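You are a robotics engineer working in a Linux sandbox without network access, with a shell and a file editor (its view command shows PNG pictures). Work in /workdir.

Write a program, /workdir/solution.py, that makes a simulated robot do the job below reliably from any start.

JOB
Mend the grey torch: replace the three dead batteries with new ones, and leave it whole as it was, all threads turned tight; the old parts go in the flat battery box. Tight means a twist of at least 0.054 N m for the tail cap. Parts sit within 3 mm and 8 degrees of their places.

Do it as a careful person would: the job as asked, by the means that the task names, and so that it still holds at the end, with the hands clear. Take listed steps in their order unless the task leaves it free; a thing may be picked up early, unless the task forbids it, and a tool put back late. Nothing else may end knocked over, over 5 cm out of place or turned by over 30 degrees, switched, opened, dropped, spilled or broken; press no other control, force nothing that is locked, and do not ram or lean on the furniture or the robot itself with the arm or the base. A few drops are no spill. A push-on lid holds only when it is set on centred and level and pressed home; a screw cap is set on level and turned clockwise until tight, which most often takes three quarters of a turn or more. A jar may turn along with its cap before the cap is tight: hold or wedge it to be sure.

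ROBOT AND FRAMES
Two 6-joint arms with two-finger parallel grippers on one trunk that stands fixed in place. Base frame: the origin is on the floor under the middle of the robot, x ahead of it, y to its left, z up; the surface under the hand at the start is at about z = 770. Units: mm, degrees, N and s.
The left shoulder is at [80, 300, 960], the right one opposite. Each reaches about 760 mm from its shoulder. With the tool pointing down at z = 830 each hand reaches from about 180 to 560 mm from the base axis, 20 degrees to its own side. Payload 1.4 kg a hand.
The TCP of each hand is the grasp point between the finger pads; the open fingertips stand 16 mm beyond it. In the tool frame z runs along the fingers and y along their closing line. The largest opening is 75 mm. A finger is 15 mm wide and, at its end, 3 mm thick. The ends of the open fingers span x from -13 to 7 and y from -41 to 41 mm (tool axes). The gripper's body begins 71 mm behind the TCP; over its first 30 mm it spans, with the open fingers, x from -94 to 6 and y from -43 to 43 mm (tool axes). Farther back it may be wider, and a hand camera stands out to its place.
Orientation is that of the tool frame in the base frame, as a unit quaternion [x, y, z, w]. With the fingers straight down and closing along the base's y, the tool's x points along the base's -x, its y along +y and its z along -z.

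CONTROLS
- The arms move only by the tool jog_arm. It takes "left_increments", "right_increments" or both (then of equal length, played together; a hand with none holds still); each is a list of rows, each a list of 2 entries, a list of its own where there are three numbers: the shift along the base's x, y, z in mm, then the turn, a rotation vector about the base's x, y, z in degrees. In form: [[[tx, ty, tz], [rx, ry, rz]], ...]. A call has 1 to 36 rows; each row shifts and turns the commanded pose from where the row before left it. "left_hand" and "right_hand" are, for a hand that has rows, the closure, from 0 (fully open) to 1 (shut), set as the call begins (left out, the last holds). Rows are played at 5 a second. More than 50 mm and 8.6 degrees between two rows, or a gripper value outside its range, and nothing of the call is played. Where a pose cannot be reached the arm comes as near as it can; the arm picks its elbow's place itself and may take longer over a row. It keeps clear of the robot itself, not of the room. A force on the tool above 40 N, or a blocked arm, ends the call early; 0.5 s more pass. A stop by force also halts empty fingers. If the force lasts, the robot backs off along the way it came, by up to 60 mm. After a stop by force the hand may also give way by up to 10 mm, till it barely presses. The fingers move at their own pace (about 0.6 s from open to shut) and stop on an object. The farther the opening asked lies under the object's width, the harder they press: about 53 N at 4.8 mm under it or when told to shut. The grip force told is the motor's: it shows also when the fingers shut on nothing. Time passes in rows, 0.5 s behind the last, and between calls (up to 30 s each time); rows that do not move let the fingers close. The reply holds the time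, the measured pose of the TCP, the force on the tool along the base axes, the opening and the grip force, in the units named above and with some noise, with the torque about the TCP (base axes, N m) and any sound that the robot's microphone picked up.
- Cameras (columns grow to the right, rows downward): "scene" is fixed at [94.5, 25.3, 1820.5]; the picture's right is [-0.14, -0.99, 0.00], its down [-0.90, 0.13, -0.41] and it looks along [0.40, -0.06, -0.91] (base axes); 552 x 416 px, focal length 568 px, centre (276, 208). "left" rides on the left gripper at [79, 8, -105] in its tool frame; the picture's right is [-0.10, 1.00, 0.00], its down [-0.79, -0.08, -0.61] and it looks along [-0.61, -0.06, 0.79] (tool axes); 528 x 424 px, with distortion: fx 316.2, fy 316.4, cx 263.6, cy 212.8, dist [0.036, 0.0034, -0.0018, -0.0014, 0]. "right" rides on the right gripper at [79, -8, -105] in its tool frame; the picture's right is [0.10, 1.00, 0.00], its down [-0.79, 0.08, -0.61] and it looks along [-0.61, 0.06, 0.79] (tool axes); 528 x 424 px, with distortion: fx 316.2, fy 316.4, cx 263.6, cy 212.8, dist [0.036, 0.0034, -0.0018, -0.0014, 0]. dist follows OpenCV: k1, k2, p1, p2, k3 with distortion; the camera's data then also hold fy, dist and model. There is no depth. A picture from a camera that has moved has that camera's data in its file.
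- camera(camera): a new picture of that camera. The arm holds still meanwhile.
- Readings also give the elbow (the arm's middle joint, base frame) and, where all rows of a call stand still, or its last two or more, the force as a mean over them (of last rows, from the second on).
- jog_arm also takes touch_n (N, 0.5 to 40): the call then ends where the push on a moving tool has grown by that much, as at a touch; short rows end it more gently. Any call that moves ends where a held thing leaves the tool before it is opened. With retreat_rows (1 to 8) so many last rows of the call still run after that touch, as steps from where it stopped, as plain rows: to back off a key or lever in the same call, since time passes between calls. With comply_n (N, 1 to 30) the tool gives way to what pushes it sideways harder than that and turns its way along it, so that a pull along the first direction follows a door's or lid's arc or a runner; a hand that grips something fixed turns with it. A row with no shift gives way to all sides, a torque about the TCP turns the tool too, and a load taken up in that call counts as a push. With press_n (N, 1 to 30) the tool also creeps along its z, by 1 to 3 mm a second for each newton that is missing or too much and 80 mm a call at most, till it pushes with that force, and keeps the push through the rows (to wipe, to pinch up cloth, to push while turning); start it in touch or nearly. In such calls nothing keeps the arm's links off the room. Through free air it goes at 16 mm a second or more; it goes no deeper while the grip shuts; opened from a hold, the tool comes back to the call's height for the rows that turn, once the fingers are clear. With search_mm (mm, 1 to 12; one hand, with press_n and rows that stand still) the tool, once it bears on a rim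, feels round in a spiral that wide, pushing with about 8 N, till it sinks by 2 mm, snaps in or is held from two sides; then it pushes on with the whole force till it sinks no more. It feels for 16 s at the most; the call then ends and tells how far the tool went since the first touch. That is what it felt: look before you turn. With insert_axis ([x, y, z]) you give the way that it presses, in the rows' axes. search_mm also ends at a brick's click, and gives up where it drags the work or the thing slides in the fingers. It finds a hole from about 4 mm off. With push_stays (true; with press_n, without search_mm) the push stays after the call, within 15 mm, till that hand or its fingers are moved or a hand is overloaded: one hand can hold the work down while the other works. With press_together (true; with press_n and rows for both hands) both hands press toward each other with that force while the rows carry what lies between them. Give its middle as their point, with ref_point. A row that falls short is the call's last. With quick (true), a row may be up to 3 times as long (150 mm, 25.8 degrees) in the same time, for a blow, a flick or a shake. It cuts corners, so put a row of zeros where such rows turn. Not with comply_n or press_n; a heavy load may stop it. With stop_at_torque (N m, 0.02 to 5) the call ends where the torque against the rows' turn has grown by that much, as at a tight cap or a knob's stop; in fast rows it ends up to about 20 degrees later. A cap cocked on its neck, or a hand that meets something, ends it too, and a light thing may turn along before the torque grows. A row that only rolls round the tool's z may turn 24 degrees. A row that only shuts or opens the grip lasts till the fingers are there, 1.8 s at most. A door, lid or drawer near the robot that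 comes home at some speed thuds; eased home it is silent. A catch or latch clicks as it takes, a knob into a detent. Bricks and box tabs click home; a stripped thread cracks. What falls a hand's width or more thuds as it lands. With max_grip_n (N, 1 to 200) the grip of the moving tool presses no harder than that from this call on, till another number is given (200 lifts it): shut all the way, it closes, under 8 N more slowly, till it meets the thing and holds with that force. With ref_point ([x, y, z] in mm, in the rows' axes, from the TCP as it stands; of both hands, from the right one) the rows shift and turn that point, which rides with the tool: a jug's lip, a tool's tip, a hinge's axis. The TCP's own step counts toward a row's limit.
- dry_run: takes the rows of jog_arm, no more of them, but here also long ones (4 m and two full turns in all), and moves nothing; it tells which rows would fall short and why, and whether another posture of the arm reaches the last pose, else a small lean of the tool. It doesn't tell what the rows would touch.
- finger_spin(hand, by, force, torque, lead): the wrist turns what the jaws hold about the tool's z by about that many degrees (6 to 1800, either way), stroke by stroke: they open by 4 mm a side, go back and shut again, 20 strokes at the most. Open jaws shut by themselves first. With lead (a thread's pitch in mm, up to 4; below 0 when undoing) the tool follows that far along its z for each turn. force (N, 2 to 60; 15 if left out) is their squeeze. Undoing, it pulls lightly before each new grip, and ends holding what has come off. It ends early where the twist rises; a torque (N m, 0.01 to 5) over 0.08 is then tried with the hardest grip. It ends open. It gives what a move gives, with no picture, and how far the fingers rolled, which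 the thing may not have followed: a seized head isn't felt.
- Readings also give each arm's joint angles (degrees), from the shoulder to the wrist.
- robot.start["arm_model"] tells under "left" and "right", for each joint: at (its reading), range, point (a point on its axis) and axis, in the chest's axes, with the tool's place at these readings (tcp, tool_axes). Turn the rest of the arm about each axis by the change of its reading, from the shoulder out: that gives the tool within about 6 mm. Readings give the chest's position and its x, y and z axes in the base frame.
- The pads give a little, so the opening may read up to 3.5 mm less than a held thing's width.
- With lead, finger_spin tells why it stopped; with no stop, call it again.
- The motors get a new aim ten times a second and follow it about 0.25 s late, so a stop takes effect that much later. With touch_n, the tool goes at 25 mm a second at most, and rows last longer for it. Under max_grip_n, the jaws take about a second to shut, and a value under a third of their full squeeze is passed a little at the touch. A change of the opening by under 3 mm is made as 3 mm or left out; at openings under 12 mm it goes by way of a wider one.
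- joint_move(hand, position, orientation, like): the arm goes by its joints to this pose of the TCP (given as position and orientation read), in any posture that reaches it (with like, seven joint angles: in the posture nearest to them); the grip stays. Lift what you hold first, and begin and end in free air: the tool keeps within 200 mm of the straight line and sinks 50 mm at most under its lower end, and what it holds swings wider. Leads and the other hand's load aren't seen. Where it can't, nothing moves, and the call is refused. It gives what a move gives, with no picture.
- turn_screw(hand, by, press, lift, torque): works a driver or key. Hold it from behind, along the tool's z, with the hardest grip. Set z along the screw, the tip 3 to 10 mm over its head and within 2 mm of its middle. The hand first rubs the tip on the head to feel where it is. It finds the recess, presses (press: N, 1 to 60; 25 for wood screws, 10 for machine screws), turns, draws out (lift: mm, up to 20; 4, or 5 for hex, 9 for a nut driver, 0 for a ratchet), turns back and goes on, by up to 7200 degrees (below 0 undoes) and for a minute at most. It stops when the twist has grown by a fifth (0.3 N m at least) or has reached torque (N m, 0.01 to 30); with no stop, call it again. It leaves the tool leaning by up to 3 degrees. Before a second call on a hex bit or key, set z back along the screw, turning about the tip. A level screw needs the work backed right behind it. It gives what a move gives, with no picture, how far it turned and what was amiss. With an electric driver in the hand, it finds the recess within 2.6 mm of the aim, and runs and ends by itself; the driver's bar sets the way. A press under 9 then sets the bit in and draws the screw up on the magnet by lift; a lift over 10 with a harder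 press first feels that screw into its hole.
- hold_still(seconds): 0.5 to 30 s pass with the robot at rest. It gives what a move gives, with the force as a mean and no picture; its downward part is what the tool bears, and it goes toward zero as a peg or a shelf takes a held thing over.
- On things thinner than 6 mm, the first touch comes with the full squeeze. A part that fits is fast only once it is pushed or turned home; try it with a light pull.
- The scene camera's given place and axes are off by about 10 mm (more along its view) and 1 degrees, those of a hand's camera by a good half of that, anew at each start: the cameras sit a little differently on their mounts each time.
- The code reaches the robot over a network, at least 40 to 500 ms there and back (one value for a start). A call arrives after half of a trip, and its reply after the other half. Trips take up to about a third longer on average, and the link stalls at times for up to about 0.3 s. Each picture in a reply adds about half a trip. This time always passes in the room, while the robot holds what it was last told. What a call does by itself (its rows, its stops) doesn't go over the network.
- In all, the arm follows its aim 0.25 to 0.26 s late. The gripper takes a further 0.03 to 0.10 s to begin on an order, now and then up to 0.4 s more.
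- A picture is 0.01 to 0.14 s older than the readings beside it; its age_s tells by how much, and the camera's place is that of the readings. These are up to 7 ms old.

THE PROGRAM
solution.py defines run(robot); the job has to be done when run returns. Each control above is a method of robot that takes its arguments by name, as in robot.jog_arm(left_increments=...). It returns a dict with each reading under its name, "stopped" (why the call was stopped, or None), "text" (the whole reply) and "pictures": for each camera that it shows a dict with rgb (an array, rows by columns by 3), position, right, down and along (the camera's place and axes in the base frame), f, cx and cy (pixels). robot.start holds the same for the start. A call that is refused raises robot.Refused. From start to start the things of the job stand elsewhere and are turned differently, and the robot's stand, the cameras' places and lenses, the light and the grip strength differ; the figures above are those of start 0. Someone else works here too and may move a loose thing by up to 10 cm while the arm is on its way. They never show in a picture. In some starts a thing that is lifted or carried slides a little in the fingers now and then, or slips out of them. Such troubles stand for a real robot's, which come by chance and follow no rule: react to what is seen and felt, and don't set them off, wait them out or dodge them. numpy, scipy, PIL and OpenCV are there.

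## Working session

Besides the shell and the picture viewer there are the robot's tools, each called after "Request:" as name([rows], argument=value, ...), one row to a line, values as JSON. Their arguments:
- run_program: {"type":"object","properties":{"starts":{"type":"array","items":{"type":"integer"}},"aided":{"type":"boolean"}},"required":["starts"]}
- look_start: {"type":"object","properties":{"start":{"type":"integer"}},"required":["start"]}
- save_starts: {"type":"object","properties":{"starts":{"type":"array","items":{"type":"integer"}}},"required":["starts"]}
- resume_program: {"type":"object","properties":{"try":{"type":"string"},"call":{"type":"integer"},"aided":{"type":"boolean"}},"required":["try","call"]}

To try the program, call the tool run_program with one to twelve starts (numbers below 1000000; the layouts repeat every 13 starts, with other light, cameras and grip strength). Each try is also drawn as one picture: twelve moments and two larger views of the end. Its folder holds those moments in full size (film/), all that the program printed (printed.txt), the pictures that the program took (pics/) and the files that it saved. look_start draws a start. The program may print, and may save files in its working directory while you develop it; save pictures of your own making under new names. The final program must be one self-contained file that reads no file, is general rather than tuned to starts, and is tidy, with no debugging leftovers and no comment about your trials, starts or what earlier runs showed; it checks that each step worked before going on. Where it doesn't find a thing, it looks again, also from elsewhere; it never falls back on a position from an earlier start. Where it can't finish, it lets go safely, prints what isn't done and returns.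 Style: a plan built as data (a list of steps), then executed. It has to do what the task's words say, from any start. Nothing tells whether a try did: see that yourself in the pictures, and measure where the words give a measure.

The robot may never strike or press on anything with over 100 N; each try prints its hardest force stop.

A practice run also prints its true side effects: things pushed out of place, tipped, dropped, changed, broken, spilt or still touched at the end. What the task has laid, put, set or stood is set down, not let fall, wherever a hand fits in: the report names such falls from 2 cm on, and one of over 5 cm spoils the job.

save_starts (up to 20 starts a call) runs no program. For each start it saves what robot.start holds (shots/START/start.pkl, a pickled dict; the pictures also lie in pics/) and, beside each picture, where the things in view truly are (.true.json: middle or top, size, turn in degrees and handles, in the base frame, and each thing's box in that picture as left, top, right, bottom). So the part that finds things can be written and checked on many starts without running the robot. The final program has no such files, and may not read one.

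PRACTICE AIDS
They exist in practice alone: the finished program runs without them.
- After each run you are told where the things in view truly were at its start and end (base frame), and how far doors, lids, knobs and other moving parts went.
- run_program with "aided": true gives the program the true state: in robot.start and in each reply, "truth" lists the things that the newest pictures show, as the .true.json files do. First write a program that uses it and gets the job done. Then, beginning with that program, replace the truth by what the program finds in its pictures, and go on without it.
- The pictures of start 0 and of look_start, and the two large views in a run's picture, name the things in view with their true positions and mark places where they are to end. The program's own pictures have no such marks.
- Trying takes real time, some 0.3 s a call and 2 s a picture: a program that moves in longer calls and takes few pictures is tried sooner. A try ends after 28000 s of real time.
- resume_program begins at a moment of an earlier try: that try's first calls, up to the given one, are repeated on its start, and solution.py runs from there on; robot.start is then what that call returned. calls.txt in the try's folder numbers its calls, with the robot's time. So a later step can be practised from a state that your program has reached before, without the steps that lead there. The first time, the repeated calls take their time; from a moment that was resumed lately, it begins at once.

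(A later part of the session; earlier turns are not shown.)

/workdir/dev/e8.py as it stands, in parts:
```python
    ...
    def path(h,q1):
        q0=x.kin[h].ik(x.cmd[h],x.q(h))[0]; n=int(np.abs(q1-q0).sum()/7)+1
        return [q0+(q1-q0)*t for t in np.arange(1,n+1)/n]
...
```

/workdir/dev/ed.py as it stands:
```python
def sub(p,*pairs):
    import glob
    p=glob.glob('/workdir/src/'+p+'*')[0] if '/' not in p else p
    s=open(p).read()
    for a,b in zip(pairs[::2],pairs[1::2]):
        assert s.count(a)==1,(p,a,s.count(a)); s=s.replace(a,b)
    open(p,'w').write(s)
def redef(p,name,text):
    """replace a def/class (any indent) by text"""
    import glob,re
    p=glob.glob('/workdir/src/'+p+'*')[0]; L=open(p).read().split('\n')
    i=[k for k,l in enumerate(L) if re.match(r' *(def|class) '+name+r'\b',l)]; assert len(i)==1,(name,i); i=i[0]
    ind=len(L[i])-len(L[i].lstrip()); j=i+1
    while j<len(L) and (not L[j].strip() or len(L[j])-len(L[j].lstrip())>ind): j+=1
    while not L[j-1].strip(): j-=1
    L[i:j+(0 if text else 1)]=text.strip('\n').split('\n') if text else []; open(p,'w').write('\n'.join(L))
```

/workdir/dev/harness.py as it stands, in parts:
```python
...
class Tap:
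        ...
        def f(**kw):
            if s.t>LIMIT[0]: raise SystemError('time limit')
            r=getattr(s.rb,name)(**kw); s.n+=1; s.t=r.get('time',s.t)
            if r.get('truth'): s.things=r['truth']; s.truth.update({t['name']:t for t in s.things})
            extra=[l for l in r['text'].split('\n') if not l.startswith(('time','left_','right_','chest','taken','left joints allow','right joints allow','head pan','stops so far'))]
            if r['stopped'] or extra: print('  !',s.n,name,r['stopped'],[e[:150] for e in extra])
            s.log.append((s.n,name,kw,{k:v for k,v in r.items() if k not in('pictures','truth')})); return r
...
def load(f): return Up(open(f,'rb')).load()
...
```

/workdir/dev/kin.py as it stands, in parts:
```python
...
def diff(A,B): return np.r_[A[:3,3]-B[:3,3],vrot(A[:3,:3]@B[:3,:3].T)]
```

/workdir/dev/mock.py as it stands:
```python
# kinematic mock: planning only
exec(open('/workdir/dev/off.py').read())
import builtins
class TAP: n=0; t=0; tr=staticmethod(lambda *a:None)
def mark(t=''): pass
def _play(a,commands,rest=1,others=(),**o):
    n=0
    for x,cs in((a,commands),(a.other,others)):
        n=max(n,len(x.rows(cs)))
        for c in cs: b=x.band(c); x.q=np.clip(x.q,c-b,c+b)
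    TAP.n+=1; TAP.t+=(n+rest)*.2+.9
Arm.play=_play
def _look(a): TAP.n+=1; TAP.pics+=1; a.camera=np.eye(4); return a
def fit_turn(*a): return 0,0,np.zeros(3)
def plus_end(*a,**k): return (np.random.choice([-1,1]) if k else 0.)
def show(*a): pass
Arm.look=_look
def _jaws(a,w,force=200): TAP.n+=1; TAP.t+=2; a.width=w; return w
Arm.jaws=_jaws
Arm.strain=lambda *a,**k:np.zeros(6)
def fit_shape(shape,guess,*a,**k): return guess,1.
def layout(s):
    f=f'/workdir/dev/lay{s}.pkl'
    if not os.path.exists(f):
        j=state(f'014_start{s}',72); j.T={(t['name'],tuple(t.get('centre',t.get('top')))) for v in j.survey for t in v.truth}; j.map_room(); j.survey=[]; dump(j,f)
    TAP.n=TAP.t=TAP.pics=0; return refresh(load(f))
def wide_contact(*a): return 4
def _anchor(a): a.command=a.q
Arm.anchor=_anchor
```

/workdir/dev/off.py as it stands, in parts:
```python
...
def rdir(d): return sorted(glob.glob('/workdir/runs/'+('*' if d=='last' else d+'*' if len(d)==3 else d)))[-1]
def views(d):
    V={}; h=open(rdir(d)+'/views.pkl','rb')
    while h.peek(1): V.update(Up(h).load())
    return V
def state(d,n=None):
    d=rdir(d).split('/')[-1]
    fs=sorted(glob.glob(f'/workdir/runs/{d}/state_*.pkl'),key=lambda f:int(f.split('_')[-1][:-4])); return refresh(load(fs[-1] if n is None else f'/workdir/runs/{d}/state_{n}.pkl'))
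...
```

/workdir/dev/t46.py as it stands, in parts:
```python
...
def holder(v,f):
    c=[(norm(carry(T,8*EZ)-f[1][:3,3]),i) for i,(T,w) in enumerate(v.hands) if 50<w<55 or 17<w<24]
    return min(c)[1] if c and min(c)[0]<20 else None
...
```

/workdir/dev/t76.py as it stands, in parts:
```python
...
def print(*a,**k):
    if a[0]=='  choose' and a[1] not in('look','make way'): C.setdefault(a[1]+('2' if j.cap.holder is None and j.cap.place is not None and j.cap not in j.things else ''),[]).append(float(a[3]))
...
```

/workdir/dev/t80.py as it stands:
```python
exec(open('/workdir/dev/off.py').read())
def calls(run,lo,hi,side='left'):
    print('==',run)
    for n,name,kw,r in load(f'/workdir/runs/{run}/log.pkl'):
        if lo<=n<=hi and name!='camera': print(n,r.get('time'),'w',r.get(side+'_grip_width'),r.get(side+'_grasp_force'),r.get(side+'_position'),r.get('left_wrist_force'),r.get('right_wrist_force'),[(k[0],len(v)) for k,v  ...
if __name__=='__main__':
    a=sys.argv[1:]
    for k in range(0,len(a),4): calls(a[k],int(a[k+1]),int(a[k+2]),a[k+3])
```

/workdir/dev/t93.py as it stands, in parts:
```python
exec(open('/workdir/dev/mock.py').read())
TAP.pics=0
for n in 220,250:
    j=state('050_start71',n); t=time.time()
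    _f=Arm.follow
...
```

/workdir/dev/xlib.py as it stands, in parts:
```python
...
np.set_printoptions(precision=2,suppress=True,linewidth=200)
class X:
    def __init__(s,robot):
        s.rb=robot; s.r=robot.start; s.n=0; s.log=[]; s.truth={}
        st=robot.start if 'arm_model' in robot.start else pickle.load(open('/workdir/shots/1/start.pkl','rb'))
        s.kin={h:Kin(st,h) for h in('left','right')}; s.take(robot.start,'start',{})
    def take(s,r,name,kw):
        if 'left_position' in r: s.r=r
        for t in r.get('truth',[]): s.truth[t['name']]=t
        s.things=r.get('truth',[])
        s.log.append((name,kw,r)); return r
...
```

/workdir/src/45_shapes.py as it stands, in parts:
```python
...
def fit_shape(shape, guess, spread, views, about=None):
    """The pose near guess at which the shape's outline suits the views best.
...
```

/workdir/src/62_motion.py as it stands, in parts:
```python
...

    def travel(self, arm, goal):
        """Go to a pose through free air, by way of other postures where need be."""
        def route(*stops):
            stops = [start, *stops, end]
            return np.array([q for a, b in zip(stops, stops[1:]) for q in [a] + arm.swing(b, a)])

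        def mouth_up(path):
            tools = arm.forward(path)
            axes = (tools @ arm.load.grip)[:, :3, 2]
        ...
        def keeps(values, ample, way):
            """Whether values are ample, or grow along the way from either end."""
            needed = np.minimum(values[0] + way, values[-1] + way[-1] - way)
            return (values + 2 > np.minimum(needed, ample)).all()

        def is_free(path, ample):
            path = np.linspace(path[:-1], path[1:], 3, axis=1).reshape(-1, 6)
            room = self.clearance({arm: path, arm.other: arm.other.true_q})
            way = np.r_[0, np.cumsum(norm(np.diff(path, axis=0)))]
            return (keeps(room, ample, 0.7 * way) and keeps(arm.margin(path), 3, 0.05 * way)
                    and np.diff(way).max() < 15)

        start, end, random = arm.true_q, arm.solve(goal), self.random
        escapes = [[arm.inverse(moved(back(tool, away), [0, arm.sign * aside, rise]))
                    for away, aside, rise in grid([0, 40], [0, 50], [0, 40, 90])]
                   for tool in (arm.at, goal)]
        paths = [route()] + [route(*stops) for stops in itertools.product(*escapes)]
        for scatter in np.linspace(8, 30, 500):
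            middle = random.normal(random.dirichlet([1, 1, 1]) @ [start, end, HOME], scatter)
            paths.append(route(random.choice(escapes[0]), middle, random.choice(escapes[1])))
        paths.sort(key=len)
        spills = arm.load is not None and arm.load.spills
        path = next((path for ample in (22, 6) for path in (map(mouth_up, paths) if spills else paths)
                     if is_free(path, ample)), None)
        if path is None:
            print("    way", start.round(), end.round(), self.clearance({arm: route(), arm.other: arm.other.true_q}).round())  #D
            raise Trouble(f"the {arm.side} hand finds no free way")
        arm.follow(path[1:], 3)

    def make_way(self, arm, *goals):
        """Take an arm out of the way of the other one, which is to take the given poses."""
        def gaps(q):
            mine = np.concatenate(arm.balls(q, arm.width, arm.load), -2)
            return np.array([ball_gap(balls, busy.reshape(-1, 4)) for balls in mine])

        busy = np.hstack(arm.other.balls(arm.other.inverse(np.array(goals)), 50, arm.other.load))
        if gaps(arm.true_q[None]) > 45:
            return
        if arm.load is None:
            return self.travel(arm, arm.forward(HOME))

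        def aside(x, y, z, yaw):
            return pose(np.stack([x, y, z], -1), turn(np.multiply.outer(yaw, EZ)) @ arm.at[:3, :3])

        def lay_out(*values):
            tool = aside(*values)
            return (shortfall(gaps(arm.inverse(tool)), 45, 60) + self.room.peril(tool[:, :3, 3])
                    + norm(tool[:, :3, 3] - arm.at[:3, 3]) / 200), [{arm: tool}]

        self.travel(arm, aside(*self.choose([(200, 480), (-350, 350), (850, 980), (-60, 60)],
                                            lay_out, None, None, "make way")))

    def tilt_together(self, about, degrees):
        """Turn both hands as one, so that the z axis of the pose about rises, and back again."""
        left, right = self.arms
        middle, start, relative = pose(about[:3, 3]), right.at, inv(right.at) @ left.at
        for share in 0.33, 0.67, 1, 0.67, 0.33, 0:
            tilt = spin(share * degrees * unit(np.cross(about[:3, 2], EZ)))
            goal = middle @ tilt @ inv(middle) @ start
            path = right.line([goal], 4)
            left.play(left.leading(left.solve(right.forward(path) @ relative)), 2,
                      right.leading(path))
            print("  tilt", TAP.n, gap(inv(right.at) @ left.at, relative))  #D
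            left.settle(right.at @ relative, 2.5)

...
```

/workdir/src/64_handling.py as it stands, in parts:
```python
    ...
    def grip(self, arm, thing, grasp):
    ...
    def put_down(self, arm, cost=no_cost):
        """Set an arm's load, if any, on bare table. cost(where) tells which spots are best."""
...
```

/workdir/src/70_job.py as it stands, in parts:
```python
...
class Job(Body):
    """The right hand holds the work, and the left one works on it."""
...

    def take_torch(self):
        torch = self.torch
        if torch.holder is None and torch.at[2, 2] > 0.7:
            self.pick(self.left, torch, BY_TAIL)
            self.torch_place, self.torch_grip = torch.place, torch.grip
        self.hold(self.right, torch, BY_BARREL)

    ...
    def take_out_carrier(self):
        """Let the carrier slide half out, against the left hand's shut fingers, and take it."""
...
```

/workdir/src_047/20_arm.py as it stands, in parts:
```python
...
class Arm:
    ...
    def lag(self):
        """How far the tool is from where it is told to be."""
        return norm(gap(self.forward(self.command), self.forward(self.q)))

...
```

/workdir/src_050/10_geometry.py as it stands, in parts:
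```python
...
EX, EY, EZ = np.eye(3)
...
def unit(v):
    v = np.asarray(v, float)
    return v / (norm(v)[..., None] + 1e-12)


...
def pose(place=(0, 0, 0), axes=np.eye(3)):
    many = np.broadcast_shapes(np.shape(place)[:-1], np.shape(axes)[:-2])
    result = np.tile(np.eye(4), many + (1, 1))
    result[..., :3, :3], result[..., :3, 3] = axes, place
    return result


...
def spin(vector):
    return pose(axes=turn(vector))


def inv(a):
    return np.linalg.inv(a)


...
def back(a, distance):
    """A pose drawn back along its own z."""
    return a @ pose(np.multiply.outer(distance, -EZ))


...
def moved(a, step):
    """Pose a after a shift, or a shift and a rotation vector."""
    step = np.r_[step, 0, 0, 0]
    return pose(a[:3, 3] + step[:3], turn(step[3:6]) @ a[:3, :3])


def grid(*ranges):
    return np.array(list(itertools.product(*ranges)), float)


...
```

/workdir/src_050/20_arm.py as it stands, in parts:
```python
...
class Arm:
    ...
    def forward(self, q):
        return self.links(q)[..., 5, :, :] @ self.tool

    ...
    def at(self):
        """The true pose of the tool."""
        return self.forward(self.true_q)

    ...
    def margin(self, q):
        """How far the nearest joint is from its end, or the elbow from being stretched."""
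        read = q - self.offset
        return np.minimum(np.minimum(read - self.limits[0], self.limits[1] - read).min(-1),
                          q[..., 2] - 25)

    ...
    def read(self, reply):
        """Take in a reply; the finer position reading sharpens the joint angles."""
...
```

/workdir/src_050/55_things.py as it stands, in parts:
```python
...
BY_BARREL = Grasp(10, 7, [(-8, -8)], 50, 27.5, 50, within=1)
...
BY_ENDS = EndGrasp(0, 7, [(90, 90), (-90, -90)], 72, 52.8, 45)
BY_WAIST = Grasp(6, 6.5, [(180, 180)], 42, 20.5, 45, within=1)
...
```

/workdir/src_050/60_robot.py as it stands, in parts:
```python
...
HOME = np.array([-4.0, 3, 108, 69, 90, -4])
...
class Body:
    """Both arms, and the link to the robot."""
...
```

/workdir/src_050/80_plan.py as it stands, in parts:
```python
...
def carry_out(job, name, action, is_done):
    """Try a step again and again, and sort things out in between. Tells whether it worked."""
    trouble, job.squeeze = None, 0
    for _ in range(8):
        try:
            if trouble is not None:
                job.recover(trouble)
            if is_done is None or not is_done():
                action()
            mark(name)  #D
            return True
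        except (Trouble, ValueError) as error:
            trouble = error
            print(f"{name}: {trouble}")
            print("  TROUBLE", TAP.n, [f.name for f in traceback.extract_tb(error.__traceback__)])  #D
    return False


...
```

View /workdir/v/a.png

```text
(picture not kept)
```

```bash
cd /workdir; python3 - <<'EOF'
import sys; sys.path.insert(0,'/workdir/dev')
from ed import *
redef('64','fit_held','''
    def fit_held(self, thing, guess, views):
        """A thing slides and swivels between the fingers. One picture tells its distance
        poorly, so the likeliest place on the ray is taken."""
        def fit(slide, swivel):
            start = pivot @ spin(swivel * EY) @ inv(pivot) @ back(guess, slide)
            where, strength = fit_shape(thing.shape, start, np.r_[shifts, turns], views, pivot)
            ray = unit(where[:3, 3] - views[0].camera[:3, 3])
            way, miss = np.array([ray, (where - start)[:3, 3]]) @ tool[:3, :3] / shifts
            return moved(where, -ray * (way @ miss) / (way @ way)), strength

        def best(slides, swivels):
            return max(itertools.starmap(fit, grid(slides, swivels)), key=lambda each: each[1])

        lengthwise, tool = np.abs(thing.grip[:3, 2]), thing.holder.at
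        own, pivot = views[0].side == thing.holder.side, back(tool, -8)
        shifts = np.hypot([2, 1, 1.5] if own else 2.5, 3.5 * lengthwise * (1 - EY))
        turns = [1, 3, 1] * (1 - lengthwise)
        near = best([0], [0, 10, 20] if own and thing.grasp is BY_BARREL else [0])
        if near[1] > 0.45 or not thing.shape.fins or thing.grasp is BY_ENDS:
            return near
        far = best([-12, -6, 0, 6, 12], [-20, -10, 0, 10, 20])
        return far if far[1] > max(near[1] + 0.15, 0.4) else near
''')
EOF
cat > dev/t95.py <<'EOF'
exec(open('/workdir/dev/off.py').read())
import re
for d in sorted(glob.glob('runs/049_start*'))+sorted(glob.glob('runs/050_start*')):
    m=re.search(r'mark (\d+) t=\d+ take out the carrier',open(d+'/log.txt').read())
    if not m: continue
    n=int(m[1]); j=state(d.split('/')[1],n); v=views(d.split('/')[1])[n]; c=j.carrier
    g0=c.grip.copy(); f=v.fits[-1]; t=time.time()
    w,s=j.fit_held(c,f[1],[v]); g=inv(j.left.at)@w
    print(d[-2:],g0[:3,3].round(1),round(f[3],2),'->',g[:3,3].round(1),g[:3,2].round(2),round(s,2),round(time.time()-t,1))
print(BY_WAIST.grip(0))
EOF
python3 dev/t95.py; grep -h -B3 "drawn" runs/050_start*/log.txt | grep -E "tilt|drawn" | paste - - | cut -c1-120
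```

```text
52 [10.7  0.3  6.9] 0.56 -> [ 9.  -0.1  6.8] [-1.    0.    0.02] 0.39 1.8
53 [10.7 -4.5  6.5] 0.22 -> [ 6.5 -4.   6.3] [-1.    0.    0.01] 0.09 1.7
54 [11.7 -2.7  7. ] 0.29 -> [12.8 -2.9  8.6] [-0.99  0.01 -0.16] 0.6 1.8
55 [10.7 -0.   7. ] 0.62 -> [10.9 -0.   7. ] [-1.   -0.01  0.1 ] 0.59 0.1
57 [12.7  3.3  7.3] 0.39 -> [12.5  3.6 10.9] [-0.94  0.   -0.33] 0.48 1.8
60 [11.8 -0.4  7. ] 0.5 -> [11.6 -0.2  7. ] [-1.   -0.01  0.03] 0.47 0.1
61 [ 8.7 -0.8  6.8] 0.68 -> [ 8.9 -0.1  7. ] [-1.   0.   0.1] 0.74 0.1
62 [10.2 -0.6  6.8] 0.5 -> [10.  -0.6  6.8] [-1.    0.    0.06] 0.52 0.1
63 [ 9.1 -2.1  6.8] 0.35 -> [ 8.1 -2.2  6.7] [-1.   -0.    0.04] 0.25 1.9
64 [8.4 0.  6.7] 0.63 -> [ 7.9 -0.   6.7] [-1.    0.01  0.02] 0.71 0.1
65 [16.3  0.6  7.4] 0.48 -> [12.9  0.8  7.2] [-1.   -0.   -0.03] 0.44 1.8
66 [ 9.3 -0.7  6.8] 0.34 -> [ 8.4 -0.5  6.7] [-1.   -0.01  0.05] 0.33 1.9
67 [10.2 -0.   6.9] 0.71 -> [9.9 0.2 7. ] [-1.   -0.    0.04] 0.9 0.1
69 [ 9.6 -0.5  6.8] 0.48 -> [ 9.6 -0.5  6.8] [-1.   -0.02 -0.  ] 0.48 0.1
70 [13.5 -0.1  7. ] 0.47 -> [12.8 -0.2  6.9] [-1.   -0.    0.03] 0.48 0.1
72 [3.5 1.3 6.4] 0.29 -> [14.8  1.8  7.4] [-1.   -0.02 -0.01] 0.39 1.9
73 [10.5  0.6  7. ] 0.62 -> [ 9.7 -0.   6.9] [-1.    0.01  0.02] 0.84 0.1
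76 [11.7  0.3  7. ] 0.38 -> [11.5 -0.8  6.8] [-1.   -0.01 -0.  ] 0.29 1.9
77 [8.4 0.4 6.9] 0.58 -> [ 8.8 -0.2  6.8] [-1.   -0.02  0.03] 0.53 0.1
[[ 0.   0.  -1.   5.6]
 [ 1.   0.   0.   0. ]
 [ 0.  -1.  -0.   6.5]
 [ 0.   0.   0.   1. ]]
  tilt 238 [-2.42  8.01  2.2  -0.88 -0.07  0.93]	  drawn 249 [-0.3  0.8  5.6]
  drawn 253 [ 2.7 -1.  42.3]	  tilt 224 [-1.16 -6.94  0.69  0.39  0.13 -0.94]
  drawn 231 [ 1.3 -2.2 39. ]	  tilt 225 [-1.62 -8.94  0.26  0.35 -0.01 -1.05]
  drawn 233 [ 1.5 -1.6 38.4]	  tilt 236 [ 0.17 -8.75  2.11  0.14 -0.55 -1.22]
  drawn 243 [ 2.2 -2.1 34.6]	  tilt 235 [-0.86 -8.16  0.71  0.68 -0.26 -1.01]
  drawn 244 [ 1.4 -1.5 40. ]	  tilt 217 [-1.18 -7.43  1.99  0.8  -0.12 -0.84]
  drawn 225 [ 1.2 -2.6 38.2]	  tilt 226 [-0.49 -4.99  1.24  0.37 -0.4  -0.7 ]
  drawn 236 [ 3.  -4.2 37. ]	  tilt 233 [-0.17 -7.16  0.54  0.35 -0.07 -1.11]
  drawn 245 [ 2.3 -1.  40.9]	  tilt 237 [ -1.2  -10.03  -0.21   1.1   -0.22  -1.45]
  drawn 244 [ 2.4 -2.1 36.2]	
```

```bash
cd /workdir; python3 - <<'EOF'
import sys; sys.path.insert(0,'/workdir/dev')
from ed import *
sub('64','max(near[1] + 0.15, 0.4)','max(near[1] + 0.1, 0.38)')
sub('62','''so that the z axis of the pose about rises, and back again."""''','''so that the z axis of the pose about rises, and back again.
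        Toward the end the left hand draws away along that axis, to make up for its lag."""''',
'''        middle, start, relative = pose(about[:3, 3]), right.at, inv(right.at) @ left.at
        for share in 0.33, 0.67, 1, 0.67, 0.33, 0:
''','''        middle, start, beside = pose(about[:3, 3]), right.at, left.at
        for share, away in (0.33, 0), (0.67, 0), (1, 0), (0.67, 0), (0.33, 2), (0, 9):
            relative = inv(start) @ moved(beside, away * about[:3, 2])
''')
sub('80','''    for _ in range(8):''','''    for attempt in range(9):''','''            if is_done is None or not is_done():
''','''            if is_done is None or not is_done():
                if attempt in (3, 6):
                    job.empty_hands()
''')
sub('70','''    def take_torch(self):''','''    def empty_hands(self):
        """Set everything down, to take it afresh, unless a cell lies loose in the carrier."""
        if self.seating is None:
            for arm in self.arms:
                self.put_down(arm)

    def take_torch(self):''')
EOF
cat > dev/t96.py <<'EOF'
src=open('/workdir/dev/mock.py').read()
exec(src)
import inspect,collections
t=open('/workdir/src/62_motion.py').read()
a=t.index('    def travel'); b=t.index('    def make_way')
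C=collections.Counter()
exec('class X:\n'+t[a:b].replace("            return (keeps(room","            C[(ample,keeps(room, ample, 0.7 * way),keeps(arm.margin(path), 3, 0.05 * way),np.diff(way).max() < 15)]+=1; globals()['P']=globals().get('P',[])+[path]\n            return (keeps(room"))
Body.travel=X.travel
TAP.pics=0
for n in 250,220:
    j=state('050_start71',n); C.clear(); P=[]
    Job.close_in=lambda *a:1/0
    print('axis',j.torch.at[:3,2],j.right.q)
    try: j.take_out_carrier()
    except (ZeroDivisionError,Trouble): pass
    print({tuple(map(int,k)):v for k,v in C.items()}); print(j.right.margin(P[0])[::3].round()); print(P[0][::9].round())
EOF
python3 dev/t96.py | cut -c1-250
```

```text
axis [-0.97 -0.26 -0.01] [29.7  59.84 23.43 76.31 22.31 23.  ]
  choose take out the carrier [329.3  135.82 914.7   19.78   5.63  84.12 -41.42   0.99] 2.46
    way [30. 60. 24. 79. 23. 21.] [  45.   39.  129.  -69.   34. -104.] [ 57.  53.  49.  46.  43.  41.  40.  39.  39.  40.  41.  42.  44.  39.  27.  16.   7.  -1.  -7. -10. -15. -19. -21. -22. -22. -20. -17. -12.  -6.   1.  10.  20.  31.  43.  57.  7
{(22, 0, 0, 0): 498, (22, 1, 0, 0): 102, (22, 0, 0, 1): 23, (22, 0, 1, 0): 9, (22, 1, 0, 1): 11, (22, 0, 1, 1): 2, (6, 0, 0, 0): 449, (6, 1, 0, 0): 151, (6, 0, 0, 1): 18, (6, 1, 0, 1): 16, (6, 0, 1, 0): 9, (6, 0, 1, 1): 2}
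[ -14.  -18.  -21.  -25.  -30.  -35.  -40.  -46.  -52.  -58.  -65.  -73.  -82.  -92. -103. -114. -109.  -58.   36.   18.   13.   11.   11.   12.   13.   13.   14.   15.   15.   16.   16.   16.   16.
   17.   17.]
[[  30.   68.   11.   89.   22.   22.]
 [  31.   79.   -0.   98.   20.   12.]
 [  32.   90.  -15.  112.   20.    1.]
 [  33.  103.  -33.  129.   23.  -11.]
 [  36.  116.  -57.  149.   31.  -22.]
 [  43.  130.  -89.  169.   59.  -31.]
 [  59.   48.   69.   31.  107.  -84.]
 [  47.   42.  113.  -41.   63. -109.]
 [  44.   48.  112.  -54.   46. -107.]
 [  43.   49.  113.  -60.   40. -105.]
 [  43.   47.  118.  -64.   36. -104.]
 [  44.   42.  124.  -66.   35. -103.]]
axis [-0.33  0.56  0.76] [32.08 49.92 88.92 37.41 31.81 93.9 ]
  choose take out the carrier [320.4   64.28 916.46  13.64   4.86  83.08 -49.67   0.08] 2.94
  measure 2 r torch [-1.6 -0.4 -1.7 -0.2  0.5  1.2] 1.0
{(22, 0, 0, 0): 411, (22, 0, 1, 0): 68, (22, 1, 0, 0): 35, (22, 0, 1, 1): 14, (22, 0, 0, 1): 3, (22, 1, 1, 0): 1, (22, 1, 0, 1): 1, (22, 1, 1, 1): 1}
[ 24.  30.  30.  30.  30.  30.  30.  31.  31.  31.  30.  28.  26.  24.  23.  23.  24.  25.  22.   7. -17. -28. -23.  54.  30.  17.   7.   2.   1.   0.   1.   2.   4.   6.   8.]
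[[  32.   51.   90.   40.   33.   92.]
 [  33.   49.   94.   30.   33.   75.]
 [  33.   47.   99.   20.   33.   58.]
 [  34.   45.  104.   10.   33.   41.]
 [  33.   50.   99.   16.   28.   26.]
 [  33.   59.   83.   37.   26.    9.]
 [  35.   71.   57.   68.   31.   -9.]
 [  44.   96.   -3.  113.   59.  -25.]
 [  63.   32.  134.  -33.  105.  -90.]
 [  45.   46.  144.  -84.   57. -106.]
 [  40.   45.  143.  -85.   43. -105.]
 [  39.   37.  144.  -80.   37. -104.]]
```

```bash
cd /workdir; python3 - <<'EOF'
import sys; sys.path.insert(0,'/workdir/dev')
from ed import *
sub('62','''        for scatter in np.linspace(8, 30, 500):
            middle = random.normal(random.dirichlet([1, 1, 1]) @ [start, end, HOME], scatter)
            paths.append(route(random.choice(escapes[0]), middle, random.choice(escapes[1])))
        paths.sort(key=len)
        spills = arm.load is not None and arm.load.spills
''','''        middles = random.normal(random.dirichlet([1, 1, 1], 8000) @ [start, end, HOME],
                                random.uniform(8, 35, (8000, 1)))
        spills = arm.load is not None and arm.load.spills
        if spills:
            middles = middles[(arm.forward(middles) @ arm.load.grip)[:, 2, 2] > 0.25]
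        for middle in middles[arm.margin(middles) > 5][:500]:
            paths.append(route(random.choice(escapes[0]), middle, random.choice(escapes[1])))
        paths.sort(key=len)
''')
EOF
sed -i 's/\\n            return (keeps(room"/\\n            return False and (keeps(room"/; s/; print(j.right.margin(P.*$//' dev/t96.py; time python3 dev/t96.py | cut -c1-350 | grep -v way
```

```text
axis [-0.97 -0.26 -0.01] [29.7  59.84 23.43 76.31 22.31 23.  ]
  choose take out the carrier [329.3  135.82 914.7   19.78   5.63  84.12 -41.42   0.99] 2.46
{(22, 0, 0, 0): 458, (22, 0, 1, 1): 12, (22, 0, 1, 0): 82, (22, 0, 0, 1): 48, (22, 1, 0, 0): 15, (6, 0, 0, 0): 448, (6, 1, 0, 0): 25, (6, 0, 1, 1): 12, (6, 0, 1, 0): 82, (6, 0, 0, 1): 48}
axis [-0.33  0.56  0.76] [32.08 49.92 88.92 37.41 31.81 93.9 ]
  choose take out the carrier [320.4   64.28 916.46  13.64   4.86  83.08 -49.67   0.08] 2.94
{(22, 0, 0, 0): 480, (22, 0, 1, 0): 124, (22, 1, 0, 0): 19, (22, 0, 1, 1): 19, (22, 0, 0, 1): 3, (6, 0, 0, 0): 416, (6, 1, 0, 0): 83, (6, 0, 1, 0): 121, (6, 1, 1, 0): 3, (6, 0, 1, 1): 19, (6, 0, 0, 1): 3}
real	0m21.236s
user	0m21.321s
sys	0m0.092s
```

```bash
cd /workdir; python3 - <<'EOF'
import sys; sys.path.insert(0,'/workdir/dev')
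from ed import *
sub('62','''        middles = random.normal(random.dirichlet([1, 1, 1], 8000) @ [start, end, HOME],
                                random.uniform(8, 35, (8000, 1)))
        spills = arm.load is not None and arm.load.spills
        if spills:
            middles = middles[(arm.forward(middles) @ arm.load.grip)[:, 2, 2] > 0.25]
        for middle in middles[arm.margin(middles) > 5][:500]:
            paths.append(route(random.choice(escapes[0]), middle, random.choice(escapes[1])))
        paths.sort(key=len)
''','''        for scatter in np.linspace(8, 30, 500):
            middle = random.normal(random.dirichlet([1, 1, 1]) @ [start, end, HOME], scatter)
            paths.append(route(random.choice(escapes[0]), middle, random.choice(escapes[1])))
        for hanging in random.normal(HOME[:5], [20, 10, 10, 10, 10], (100, 5)):
            paths.append(route(random.choice(escapes[0]), np.r_[hanging, start[5]],
                               np.r_[hanging, end[5]], random.choice(escapes[1])))
        paths.sort(key=len)
        spills = arm.load is not None and arm.load.spills
''')
EOF
time python3 dev/t96.py | cut -c1-350 | grep -v way
```

```text
axis [-0.97 -0.26 -0.01] [29.7  59.84 23.43 76.31 22.31 23.  ]
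  choose take out the carrier [329.3  135.82 914.7   19.78   5.63  84.12 -41.42   0.99] 2.46
{(22, 0, 0, 0): 498, (22, 1, 0, 0): 102, (22, 0, 0, 1): 45, (22, 0, 1, 0): 9, (22, 1, 0, 1): 64, (22, 0, 1, 1): 10, (22, 1, 1, 1): 17, (6, 0, 0, 0): 449, (6, 1, 0, 0): 151, (6, 0, 0, 1): 37, (6, 1, 0, 1): 72, (6, 0, 1, 0): 9, (6, 0, 1, 1): 6, (6, 1, 1, 1): 21}
axis [-0.33  0.56  0.76] [32.08 49.92 88.92 37.41 31.81 93.9 ]
  choose take out the carrier [320.4   64.28 916.46  13.64   4.86  83.08 -49.67   0.08] 2.94
{(22, 0, 0, 0): 479, (22, 0, 1, 0): 82, (22, 1, 0, 0): 42, (22, 0, 1, 1): 64, (22, 0, 0, 1): 42, (22, 1, 1, 0): 3, (22, 1, 0, 1): 20, (22, 1, 1, 1): 13, (6, 0, 0, 0): 382, (6, 1, 0, 0): 139, (6, 0, 1, 0): 78, (6, 0, 1, 1): 36, (6, 0, 0, 1): 16, (6, 1, 0, 1): 46, (6, 1, 1, 1): 41, (6, 1, 1, 0): 7}
real	0m27.256s
user	0m27.309s
sys	0m0.132s
```

```bash
cd /workdir; grep -A70 "mark.*free the right hand" runs/050_start65/log.txt | grep -v -E "choose (look|make)|measure|spot" | cut -c1-170 | head -50; cat dev/t88.py; python3 dev/t88.py 050_start65 050_start66 050_start67 050_start69 050_start73 050_start77 | cut -c1-200
```

```text
== mark 1183 t=1985 free the right hand 12:42 312 MB
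box [ 652.  -360.   809.5] 0.7817424297582622 [ 654.79 -360.82  806.18] 0.4838819523198439
== mark 1190 t=1999 find the flat battery box 12:42 312 MB
  choose pick up the dead cell [1.49 0.  ] 1.2
box dead cell 1: the dead cell is not where it should be
  choose pick up the dead cell [0.01 0.  ] 1.82
  grip 1222 dead cell 9.2
  choose reach into the box [ 1.34 -8.92 -5.   10.79] 4.09
  room [11.2  2.4]
  box 1226 [ 4.   6.   1.2  0.1 -0.3  0.1] 0.530038903731251
  box 1229 [-1.  -3.1 -0.4 -0.  -0.3 -0.4] 0.5331240347036391
    T dead battery [437.0, -19.0, 775.0] yaw 8.0 tilt 11 [769.0, 781.0] 
    T dead battery [416.0, 101.0, 775.0] yaw -180.0 tilt 10 [769.0, 781.0] 
    T dead battery [654.0, -330.0, 779.0] yaw -135.0 tilt 134 [772.0, 787.0] 
    T flat battery box [659.0, -355.0, 773.0] yaw -75.0 tilt None  
    T flat battery box [659.0, -355.0, 791.0] yaw -75.0 tilt 0 [770.0, 812.0] 
== mark 1238 t=2084 box dead cell 1 12:47 762 MB
  choose pick up the dead cell [-0.3  0. ] 1.15
  grip 1258 dead cell 9.2
  choose reach into the box [ 2.89 -3.67 -6.48 49.75] 15.38
  room [10.  -0.1]
  box 1263 [-4.2 -1.  -1.4  0.1  0.4  0.5] 0.5642475659326563
  box 1266 [-0.1 -3.3  0.5  0.1 -0.  -0.8] 0.4646129967568309
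    T dead battery [437.0, -19.0, 775.0] yaw 8.0 tilt 11 [769.0, 781.0] 
    T dead battery [689.0, -368.0, 779.0] yaw -73.0 tilt 45 [772.0, 786.0] 
    T dead battery [654.0, -331.0, 779.0] yaw -135.0 tilt 133 [772.0, 787.0] 
    T flat battery box [659.0, -356.0, 773.0] yaw -75.0 tilt None  
    T flat battery box [659.0, -356.0, 791.0] yaw -75.0 tilt 0 [770.0, 812.0] 
== mark 1276 t=2146 box dead cell 2 12:52 762 MB
  choose pick up the dead cell [2.55 0.5 ] 1.14
  grip 1287 dead cell 9.2
  choose reach into the box [ -0.33 -11.67 -16.8   23.78] 4.09
  room [8.3 2.3]
  box 1291 [ 5.3  2.8  0.8  0.  -0.4  0.4] 0.6030657673111717
  box 1295 [ 1.  -0.3 -0.5  0.  -0.1  0. ] 0.603847435750645
box dead cell 3: the right hand cannot reach that far
  TROUBLE 1310 ['carry_out', 'box_cell', 'go', 'line', 'solve']
== mark 1315 t=2210 box dead cell 3 12:56 762 MB
  choose set down the torch [433.93 -55.95  -1.43 138.33  23.21   0.45] 0.96
exec(open('/workdir/dev/off.py').read())
# clearance of fingers+cell to heap and walls during descents, from readings and the estimated box
for run in sys.argv[1:]:
    d=rdir(run); L=open(d+'/log.txt').read().split('\n'); V=views(run); log={k:(name,kw,r) for k,name,kw,r in load(d+'/log.pkl')}
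    j=state(run); a=j.right; ns=[int(l.split()[1]) for l in L if l.startswith('  box ')][1::2]
    for n in ns:
        v=V[n]; box=v.fits[-1][2]; g=inv(v.tool)@v.fits[0][2]; tb=[t for t in v.truth if t['name']=='flat battery box' and 'centre' in t][0]
        s=f'{run[-2:]}@{n} est-truth {(box[:2,3]-tb["centre"][:2]).round(1)} top {box[2,3]:.0f}:'; k=n+1
        while log[k][0]!='camera':
            a.read(log[k][2]); T=inv(box)@a.at; h,w=room_in_box(place_balls(T,finger_balls(10))[None]); hc,wc=room_in_box(place_balls(T@g,DEAD_SHAPE.balls)[None])
            if carry(T,TIP*EZ)[2]<5: s+=f' [{carry(T,TIP*EZ)[0]:.0f},{carry(T,TIP*EZ)[1]:.0f},{carry(T,TIP*EZ)[2]:.0f} h{min(h[0],hc[0]):.1f} w{min(w[0],wc[0]):.1f}]'
            k+=1
        t2=[t for t in V[k].truth if t['name']=='flat battery box' and 'centre' in t]
        sys.__stdout__.write(s+(f' moved {np.subtract(t2[0]["centre"],tb["centre"])[:2]} {t2[0]["yaw"]-tb["yaw"]}' if t2 else '')+'\n')
65@1229 est-truth [-1.3 -2.9] top 807: [-25,-13,2 h17.8 w4.8] [-25,-12,1 h16.6 w4.8] moved [0. 0.] 0.0
65@1266 est-truth [-5.5 -7.2] top 806: [30,29,2 h17.2 w-0.1] [28,28,-6 h9.7 w0.0] moved [ 0. -1.] 0.0
65@1295 est-truth [ 0.8 -3.7] top 806: [32,6,-4 h10.7 w2.4] [33,8,-8 h10.1 w2.1] moved [-1. -1.] -1.0
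66@1060 est-truth [-3.6 -1. ] top 804: [-29,-25,-3 h18.4 w-1.4] [-29,-25,-8 h15.9 w-1.9] [-28,-19,-10 h12.8 w2.0] [-27,-13,-14 h7.9 w3.4] moved [-2.  1.] 2.0
66@1088 est-truth [-4.1 -3. ] top 805: [25,20,1 h4.9 w5.1] [26,23,-4 h7.2 w2.2] [26,24,-10 h6.8 w0.8] moved [0. 0.] 0.0
66@1131 est-truth [-5.6 -0.7] top 806: [32,6,-1 h14.1 w0.9] [31,5,-11 h9.4 w1.5] [30,8,-10 h9.3 w2.4] moved [0. 0.] 0.0
67@1138 est-truth [-4.6 -1.3] top 807: [-28,-20,1 h18.6 w2.3] [-28,-19,-4 h15.9 w2.3] [-28,-15,-7 h14.0 w2.1] [-28,-16,-16 h9.5 w1.7] moved [0. 0.] 0.0
67@1167 est-truth [-1.7 -1.5] top 809: [27,22,2 h7.4 w3.5] [27,22,-7 h7.4 w2.5] [27,22,-10 h6.9 w2.7] moved [0. 0.] 0.0
67@1197 est-truth [-3.7 -0.6] top 808: [30,6,-3 h10.8 w3.5] [31,9,-7 h11.1 w3.1] [31,7,-13 h8.7 w3.2] moved [0. 0.] 0.0
69@1109 est-truth [-3.2 -0.4] top 807: [-29,-20,-10 h15.2 w1.2] [-27,-14,-10 h12.5 w2.6] [-28,-16,-14 h10.3 w2.1] moved [0. 0.] 0.0
69@1136 est-truth [-1.3 -0.7] top 809: [26,23,1 h5.7 w1.1] [26,21,-7 h4.4 w2.9] [26,21,-13 h4.2 w3.1] moved [0. 0.] 0.0
69@1165 est-truth [-4.3  0. ] top 807: [33,12,4 h17.6 w2.9] [32,12,-3 h13.3 w1.4] [31,9,-11 h9.7 w2.4] moved [0. 0.] 0.0
73@1079 est-truth [-5.1 -0.7] top 806: [-29,-18,1 h19.3 w2.0] [-29,-18,-7 h15.7 w1.8] [-28,-15,-10 h12.5 w2.9] [-28,-15,-16 h8.9 w3.0] moved [0. 0.] 0.0
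73@1106 est-truth [-4.4 -1.4] top 808: [29,23,0 h7.0 w1.8] [29,23,-7 h6.9 w1.5] [29,23,-10 h6.7 w1.8] moved [0. 0.] 0.0
73@1134 est-truth [-5.2 -0.9] top 807: [34,6,5 h18.5 w2.3] [33,7,-0 h15.0 w1.7] [33,7,-7 h12.0 w1.9] [32,4,-16 h5.7 w2.1] moved [0. 0.] 0.0
77@1134 est-truth [-4.9 -1.4] top 807: [-30,-19,3 h21.2 w0.6] [-29,-17,-6 h16.1 w1.4] [-29,-17,-10 h14.3 w1.3] [-28,-16,-17 h9.9 w1.8] moved [0. 0.] 0.0
77@1170 est-truth [-1.7 -2.1] top 809: [31,22,-1 h7.1 w1.3] [30,19,-7 h3.8 w2.6] [31,21,-12 h5.6 w1.9] [31,24,-15 h7.8 w0.3] moved [0. 0.] 0.0
77@1200 est-truth [-5.   1.5] top 807: [34,4,3 h17.7 w0.9] [34,7,-1 h15.2 w0.5] [34,7,-9 h12.6 w0.5] [32,6,-13 h8.5 w2.0] moved [0. 0.] 0.0
```

```bash
cd /workdir; python3 dev/t80.py 050_start65 1305 1318 right | cut -c1-200; python3 - <<'EOF'
exec(open('/workdir/dev/off.py').read())
V=views('050_start65')
for n in sorted(V):
    if n>1220:
        c=[(t['name'][5:9],t['centre'],t.get('yaw')) for t in V[n].truth if t['name'].startswith('flat') and 'centre' in t]
        if c: print(n,c)
log={k:r for k,name,kw,r in load(rdir('050_start65')+'/log.pkl')}
for k in 1234,1235,1237,1272,1275,1307,1309,1315: print(k,log[k].get('right_joint angles'))
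EOF
```

```text
== 050_start65
1305 2192.2 w 9.2 34.6 [674.1, -380.3, 849.3] [0.7, -0.4, -1.9] [-10.3, 0.2, -1.0] [('r', 7)]  
1306 2196.3 w 9.2 34.6 [678.0, -380.2, 836.0] [1.0, 0.2, -1.5] [-0.6, -1.3, 0.9] [('r', 17)]  
1307 2199.9 w 9.2 34.5 [673.2, -379.4, 815.5] [0.3, 0.2, -1.6] [-6.4, -0.7, 0.7] [('r', 14)]  
1308 2201.9 w 9.2 34.8 [674.7, -379.8, 811.6] [0.9, -0.3, -1.9] [-1.8, -0.3, 2.0] [('r', 6)]  
1310 2203.5 w 12.9 0.0 [670.6, -379.9, 802.7] [0.8, -0.8, -0.7] [-11.4, 1.6, 1.2] [('r', 2)] 200 
1311 2204.5 w 12.9 0.0 [670.7, -379.8, 802.7] [-0.9, -0.3, 0.1] [-11.6, 0.1, 1.3] []  
1312 2205.5 w 12.9 0.1 [670.1, -380.2, 803.2] [-0.5, 0.0, 0.2] [-9.0, 0.8, -0.1] []  
1313 2206.9 w 12.9 0.1 [670.6, -380.6, 804.9] [-1.2, -0.2, 0.0] [-4.9, -0.8, -2.0] [('l', 3), ('r', 3)]  
1314 2208.1 w 19.2 0.1 [672.1, -380.8, 806.8] [-1.6, -0.1, -1.0] [-1.5, 0.2, -1.1] [('r', 2)] 200 
1315 2210.5 w 19.2 0.1 [643.3, -371.4, 835.4] [-0.8, 0.9, -1.7] [-1.4, -0.9, -2.6] [('r', 8)]  
1317 2219.5 w 19.2 0.0 [646.3, -370.9, 840.9] [-5.6, 7.4, -2.3] [0.9, -0.1, -3.8] [('l', 36)]  
1318 2220.7 w 19.2 0.1 [646.4, -370.8, 841.2] [-5.4, 8.1, -1.8] [1.3, -0.6, -2.9] [('l', 2)]  
1226 [('alka', [659.0, -355.0, 800.0], -125.0), ('alka', [659.0, -355.0, 789.0], 78.0), ('batt', [659.0, -355.0, 791.0], -75.0), ('zinc', [659.0, -355.0, 779.0], -106.0)]
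1229 [('alka', [659.0, -355.0, 800.0], -125.0), ('alka', [659.0, -355.0, 789.0], 78.0), ('batt', [659.0, -355.0, 791.0], -75.0), ('zinc', [659.0, -355.0, 779.0], -106.0)]
1235 [('alka', [659.0, -355.0, 800.0], -125.0), ('alka', [659.0, -355.0, 789.0], 78.0), ('batt', [659.0, -355.0, 791.0], -75.0), ('zinc', [659.0, -355.0, 779.0], -106.0)]
1238 [('alka', [659.0, -355.0, 800.0], -125.0), ('alka', [659.0, -355.0, 789.0], 78.0), ('batt', [659.0, -355.0, 791.0], -75.0), ('zinc', [659.0, -355.0, 779.0], -106.0)]
1263 [('alka', [659.0, -355.0, 800.0], -125.0), ('alka', [659.0, -355.0, 789.0], 78.0), ('batt', [659.0, -355.0, 791.0], -75.0), ('zinc', [659.0, -355.0, 779.0], -106.0)]
1266 [('alka', [659.0, -355.0, 800.0], -125.0), ('alka', [659.0, -355.0, 789.0], 78.0), ('batt', [659.0, -355.0, 791.0], -75.0), ('zinc', [659.0, -355.0, 779.0], -106.0)]
1273 [('alka', [659.0, -356.0, 800.0], -125.0), ('alka', [659.0, -356.0, 789.0], 78.0), ('batt', [659.0, -356.0, 791.0], -75.0)]
1276 [('alka', [659.0, -356.0, 800.0], -125.0), ('alka', [659.0, -356.0, 789.0], 78.0), ('batt', [659.0, -356.0, 791.0], -75.0), ('zinc', [659.0, -356.0, 779.0], -106.0)]
1291 [('alka', [659.0, -356.0, 800.0], -125.0), ('alka', [659.0, -356.0, 789.0], 78.0), ('batt', [659.0, -356.0, 791.0], -75.0), ('zinc', [659.0, -356.0, 779.0], -106.0)]
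1295 [('alka', [659.0, -356.0, 800.0], -125.0), ('alka', [659.0, -356.0, 789.0], 78.0), ('batt', [659.0, -356.0, 791.0], -75.0), ('zinc', [659.0, -356.0, 779.0], -106.0)]
1309 [('alka', [658.0, -357.0, 800.0], -126.0), ('alka', [658.0, -357.0, 789.0], 77.0), ('batt', [658.0, -357.0, 791.0], -76.0)]
1316 [('batt', [645.0, -356.0, 791.0], -80.0), ('alka', [638.0, -354.0, 779.0], 69.0), ('alka', [626.0, -351.0, 779.0], -115.0)]
1319 [('batt', [645.0, -356.0, 791.0], -80.0), ('alka', [638.0, -354.0, 779.0], 69.0), ('alka', [626.0, -351.0, 779.0], -115.0)]
1332 [('batt', [645.0, -356.0, 791.0], -80.0), ('alka', [638.0, -354.0, 779.0], 69.0), ('alka', [626.0, -351.0, 779.0], -115.0)]
1234 [-1.7, 63.5, 0.0, 45.5, 45.2, 85.9, -38.6]
1235 None
1237 [-1.7, 63.3, 0.0, 36.8, 55.0, 85.8, -38.6]
1272 [-15.0, 63.9, 0.0, 63.3, 17.2, 46.7, -111.6]
1275 [-14.9, 58.9, 0.0, 61.5, 24.2, 46.4, -111.7]
1307 [-2.1, 73.7, 0.0, 30.4, 43.9, 102.4, -29.2]
1309 None
1315 [-1.4, 60.6, 0.0, 51.2, 37.4, 102.7, -28.5]
```

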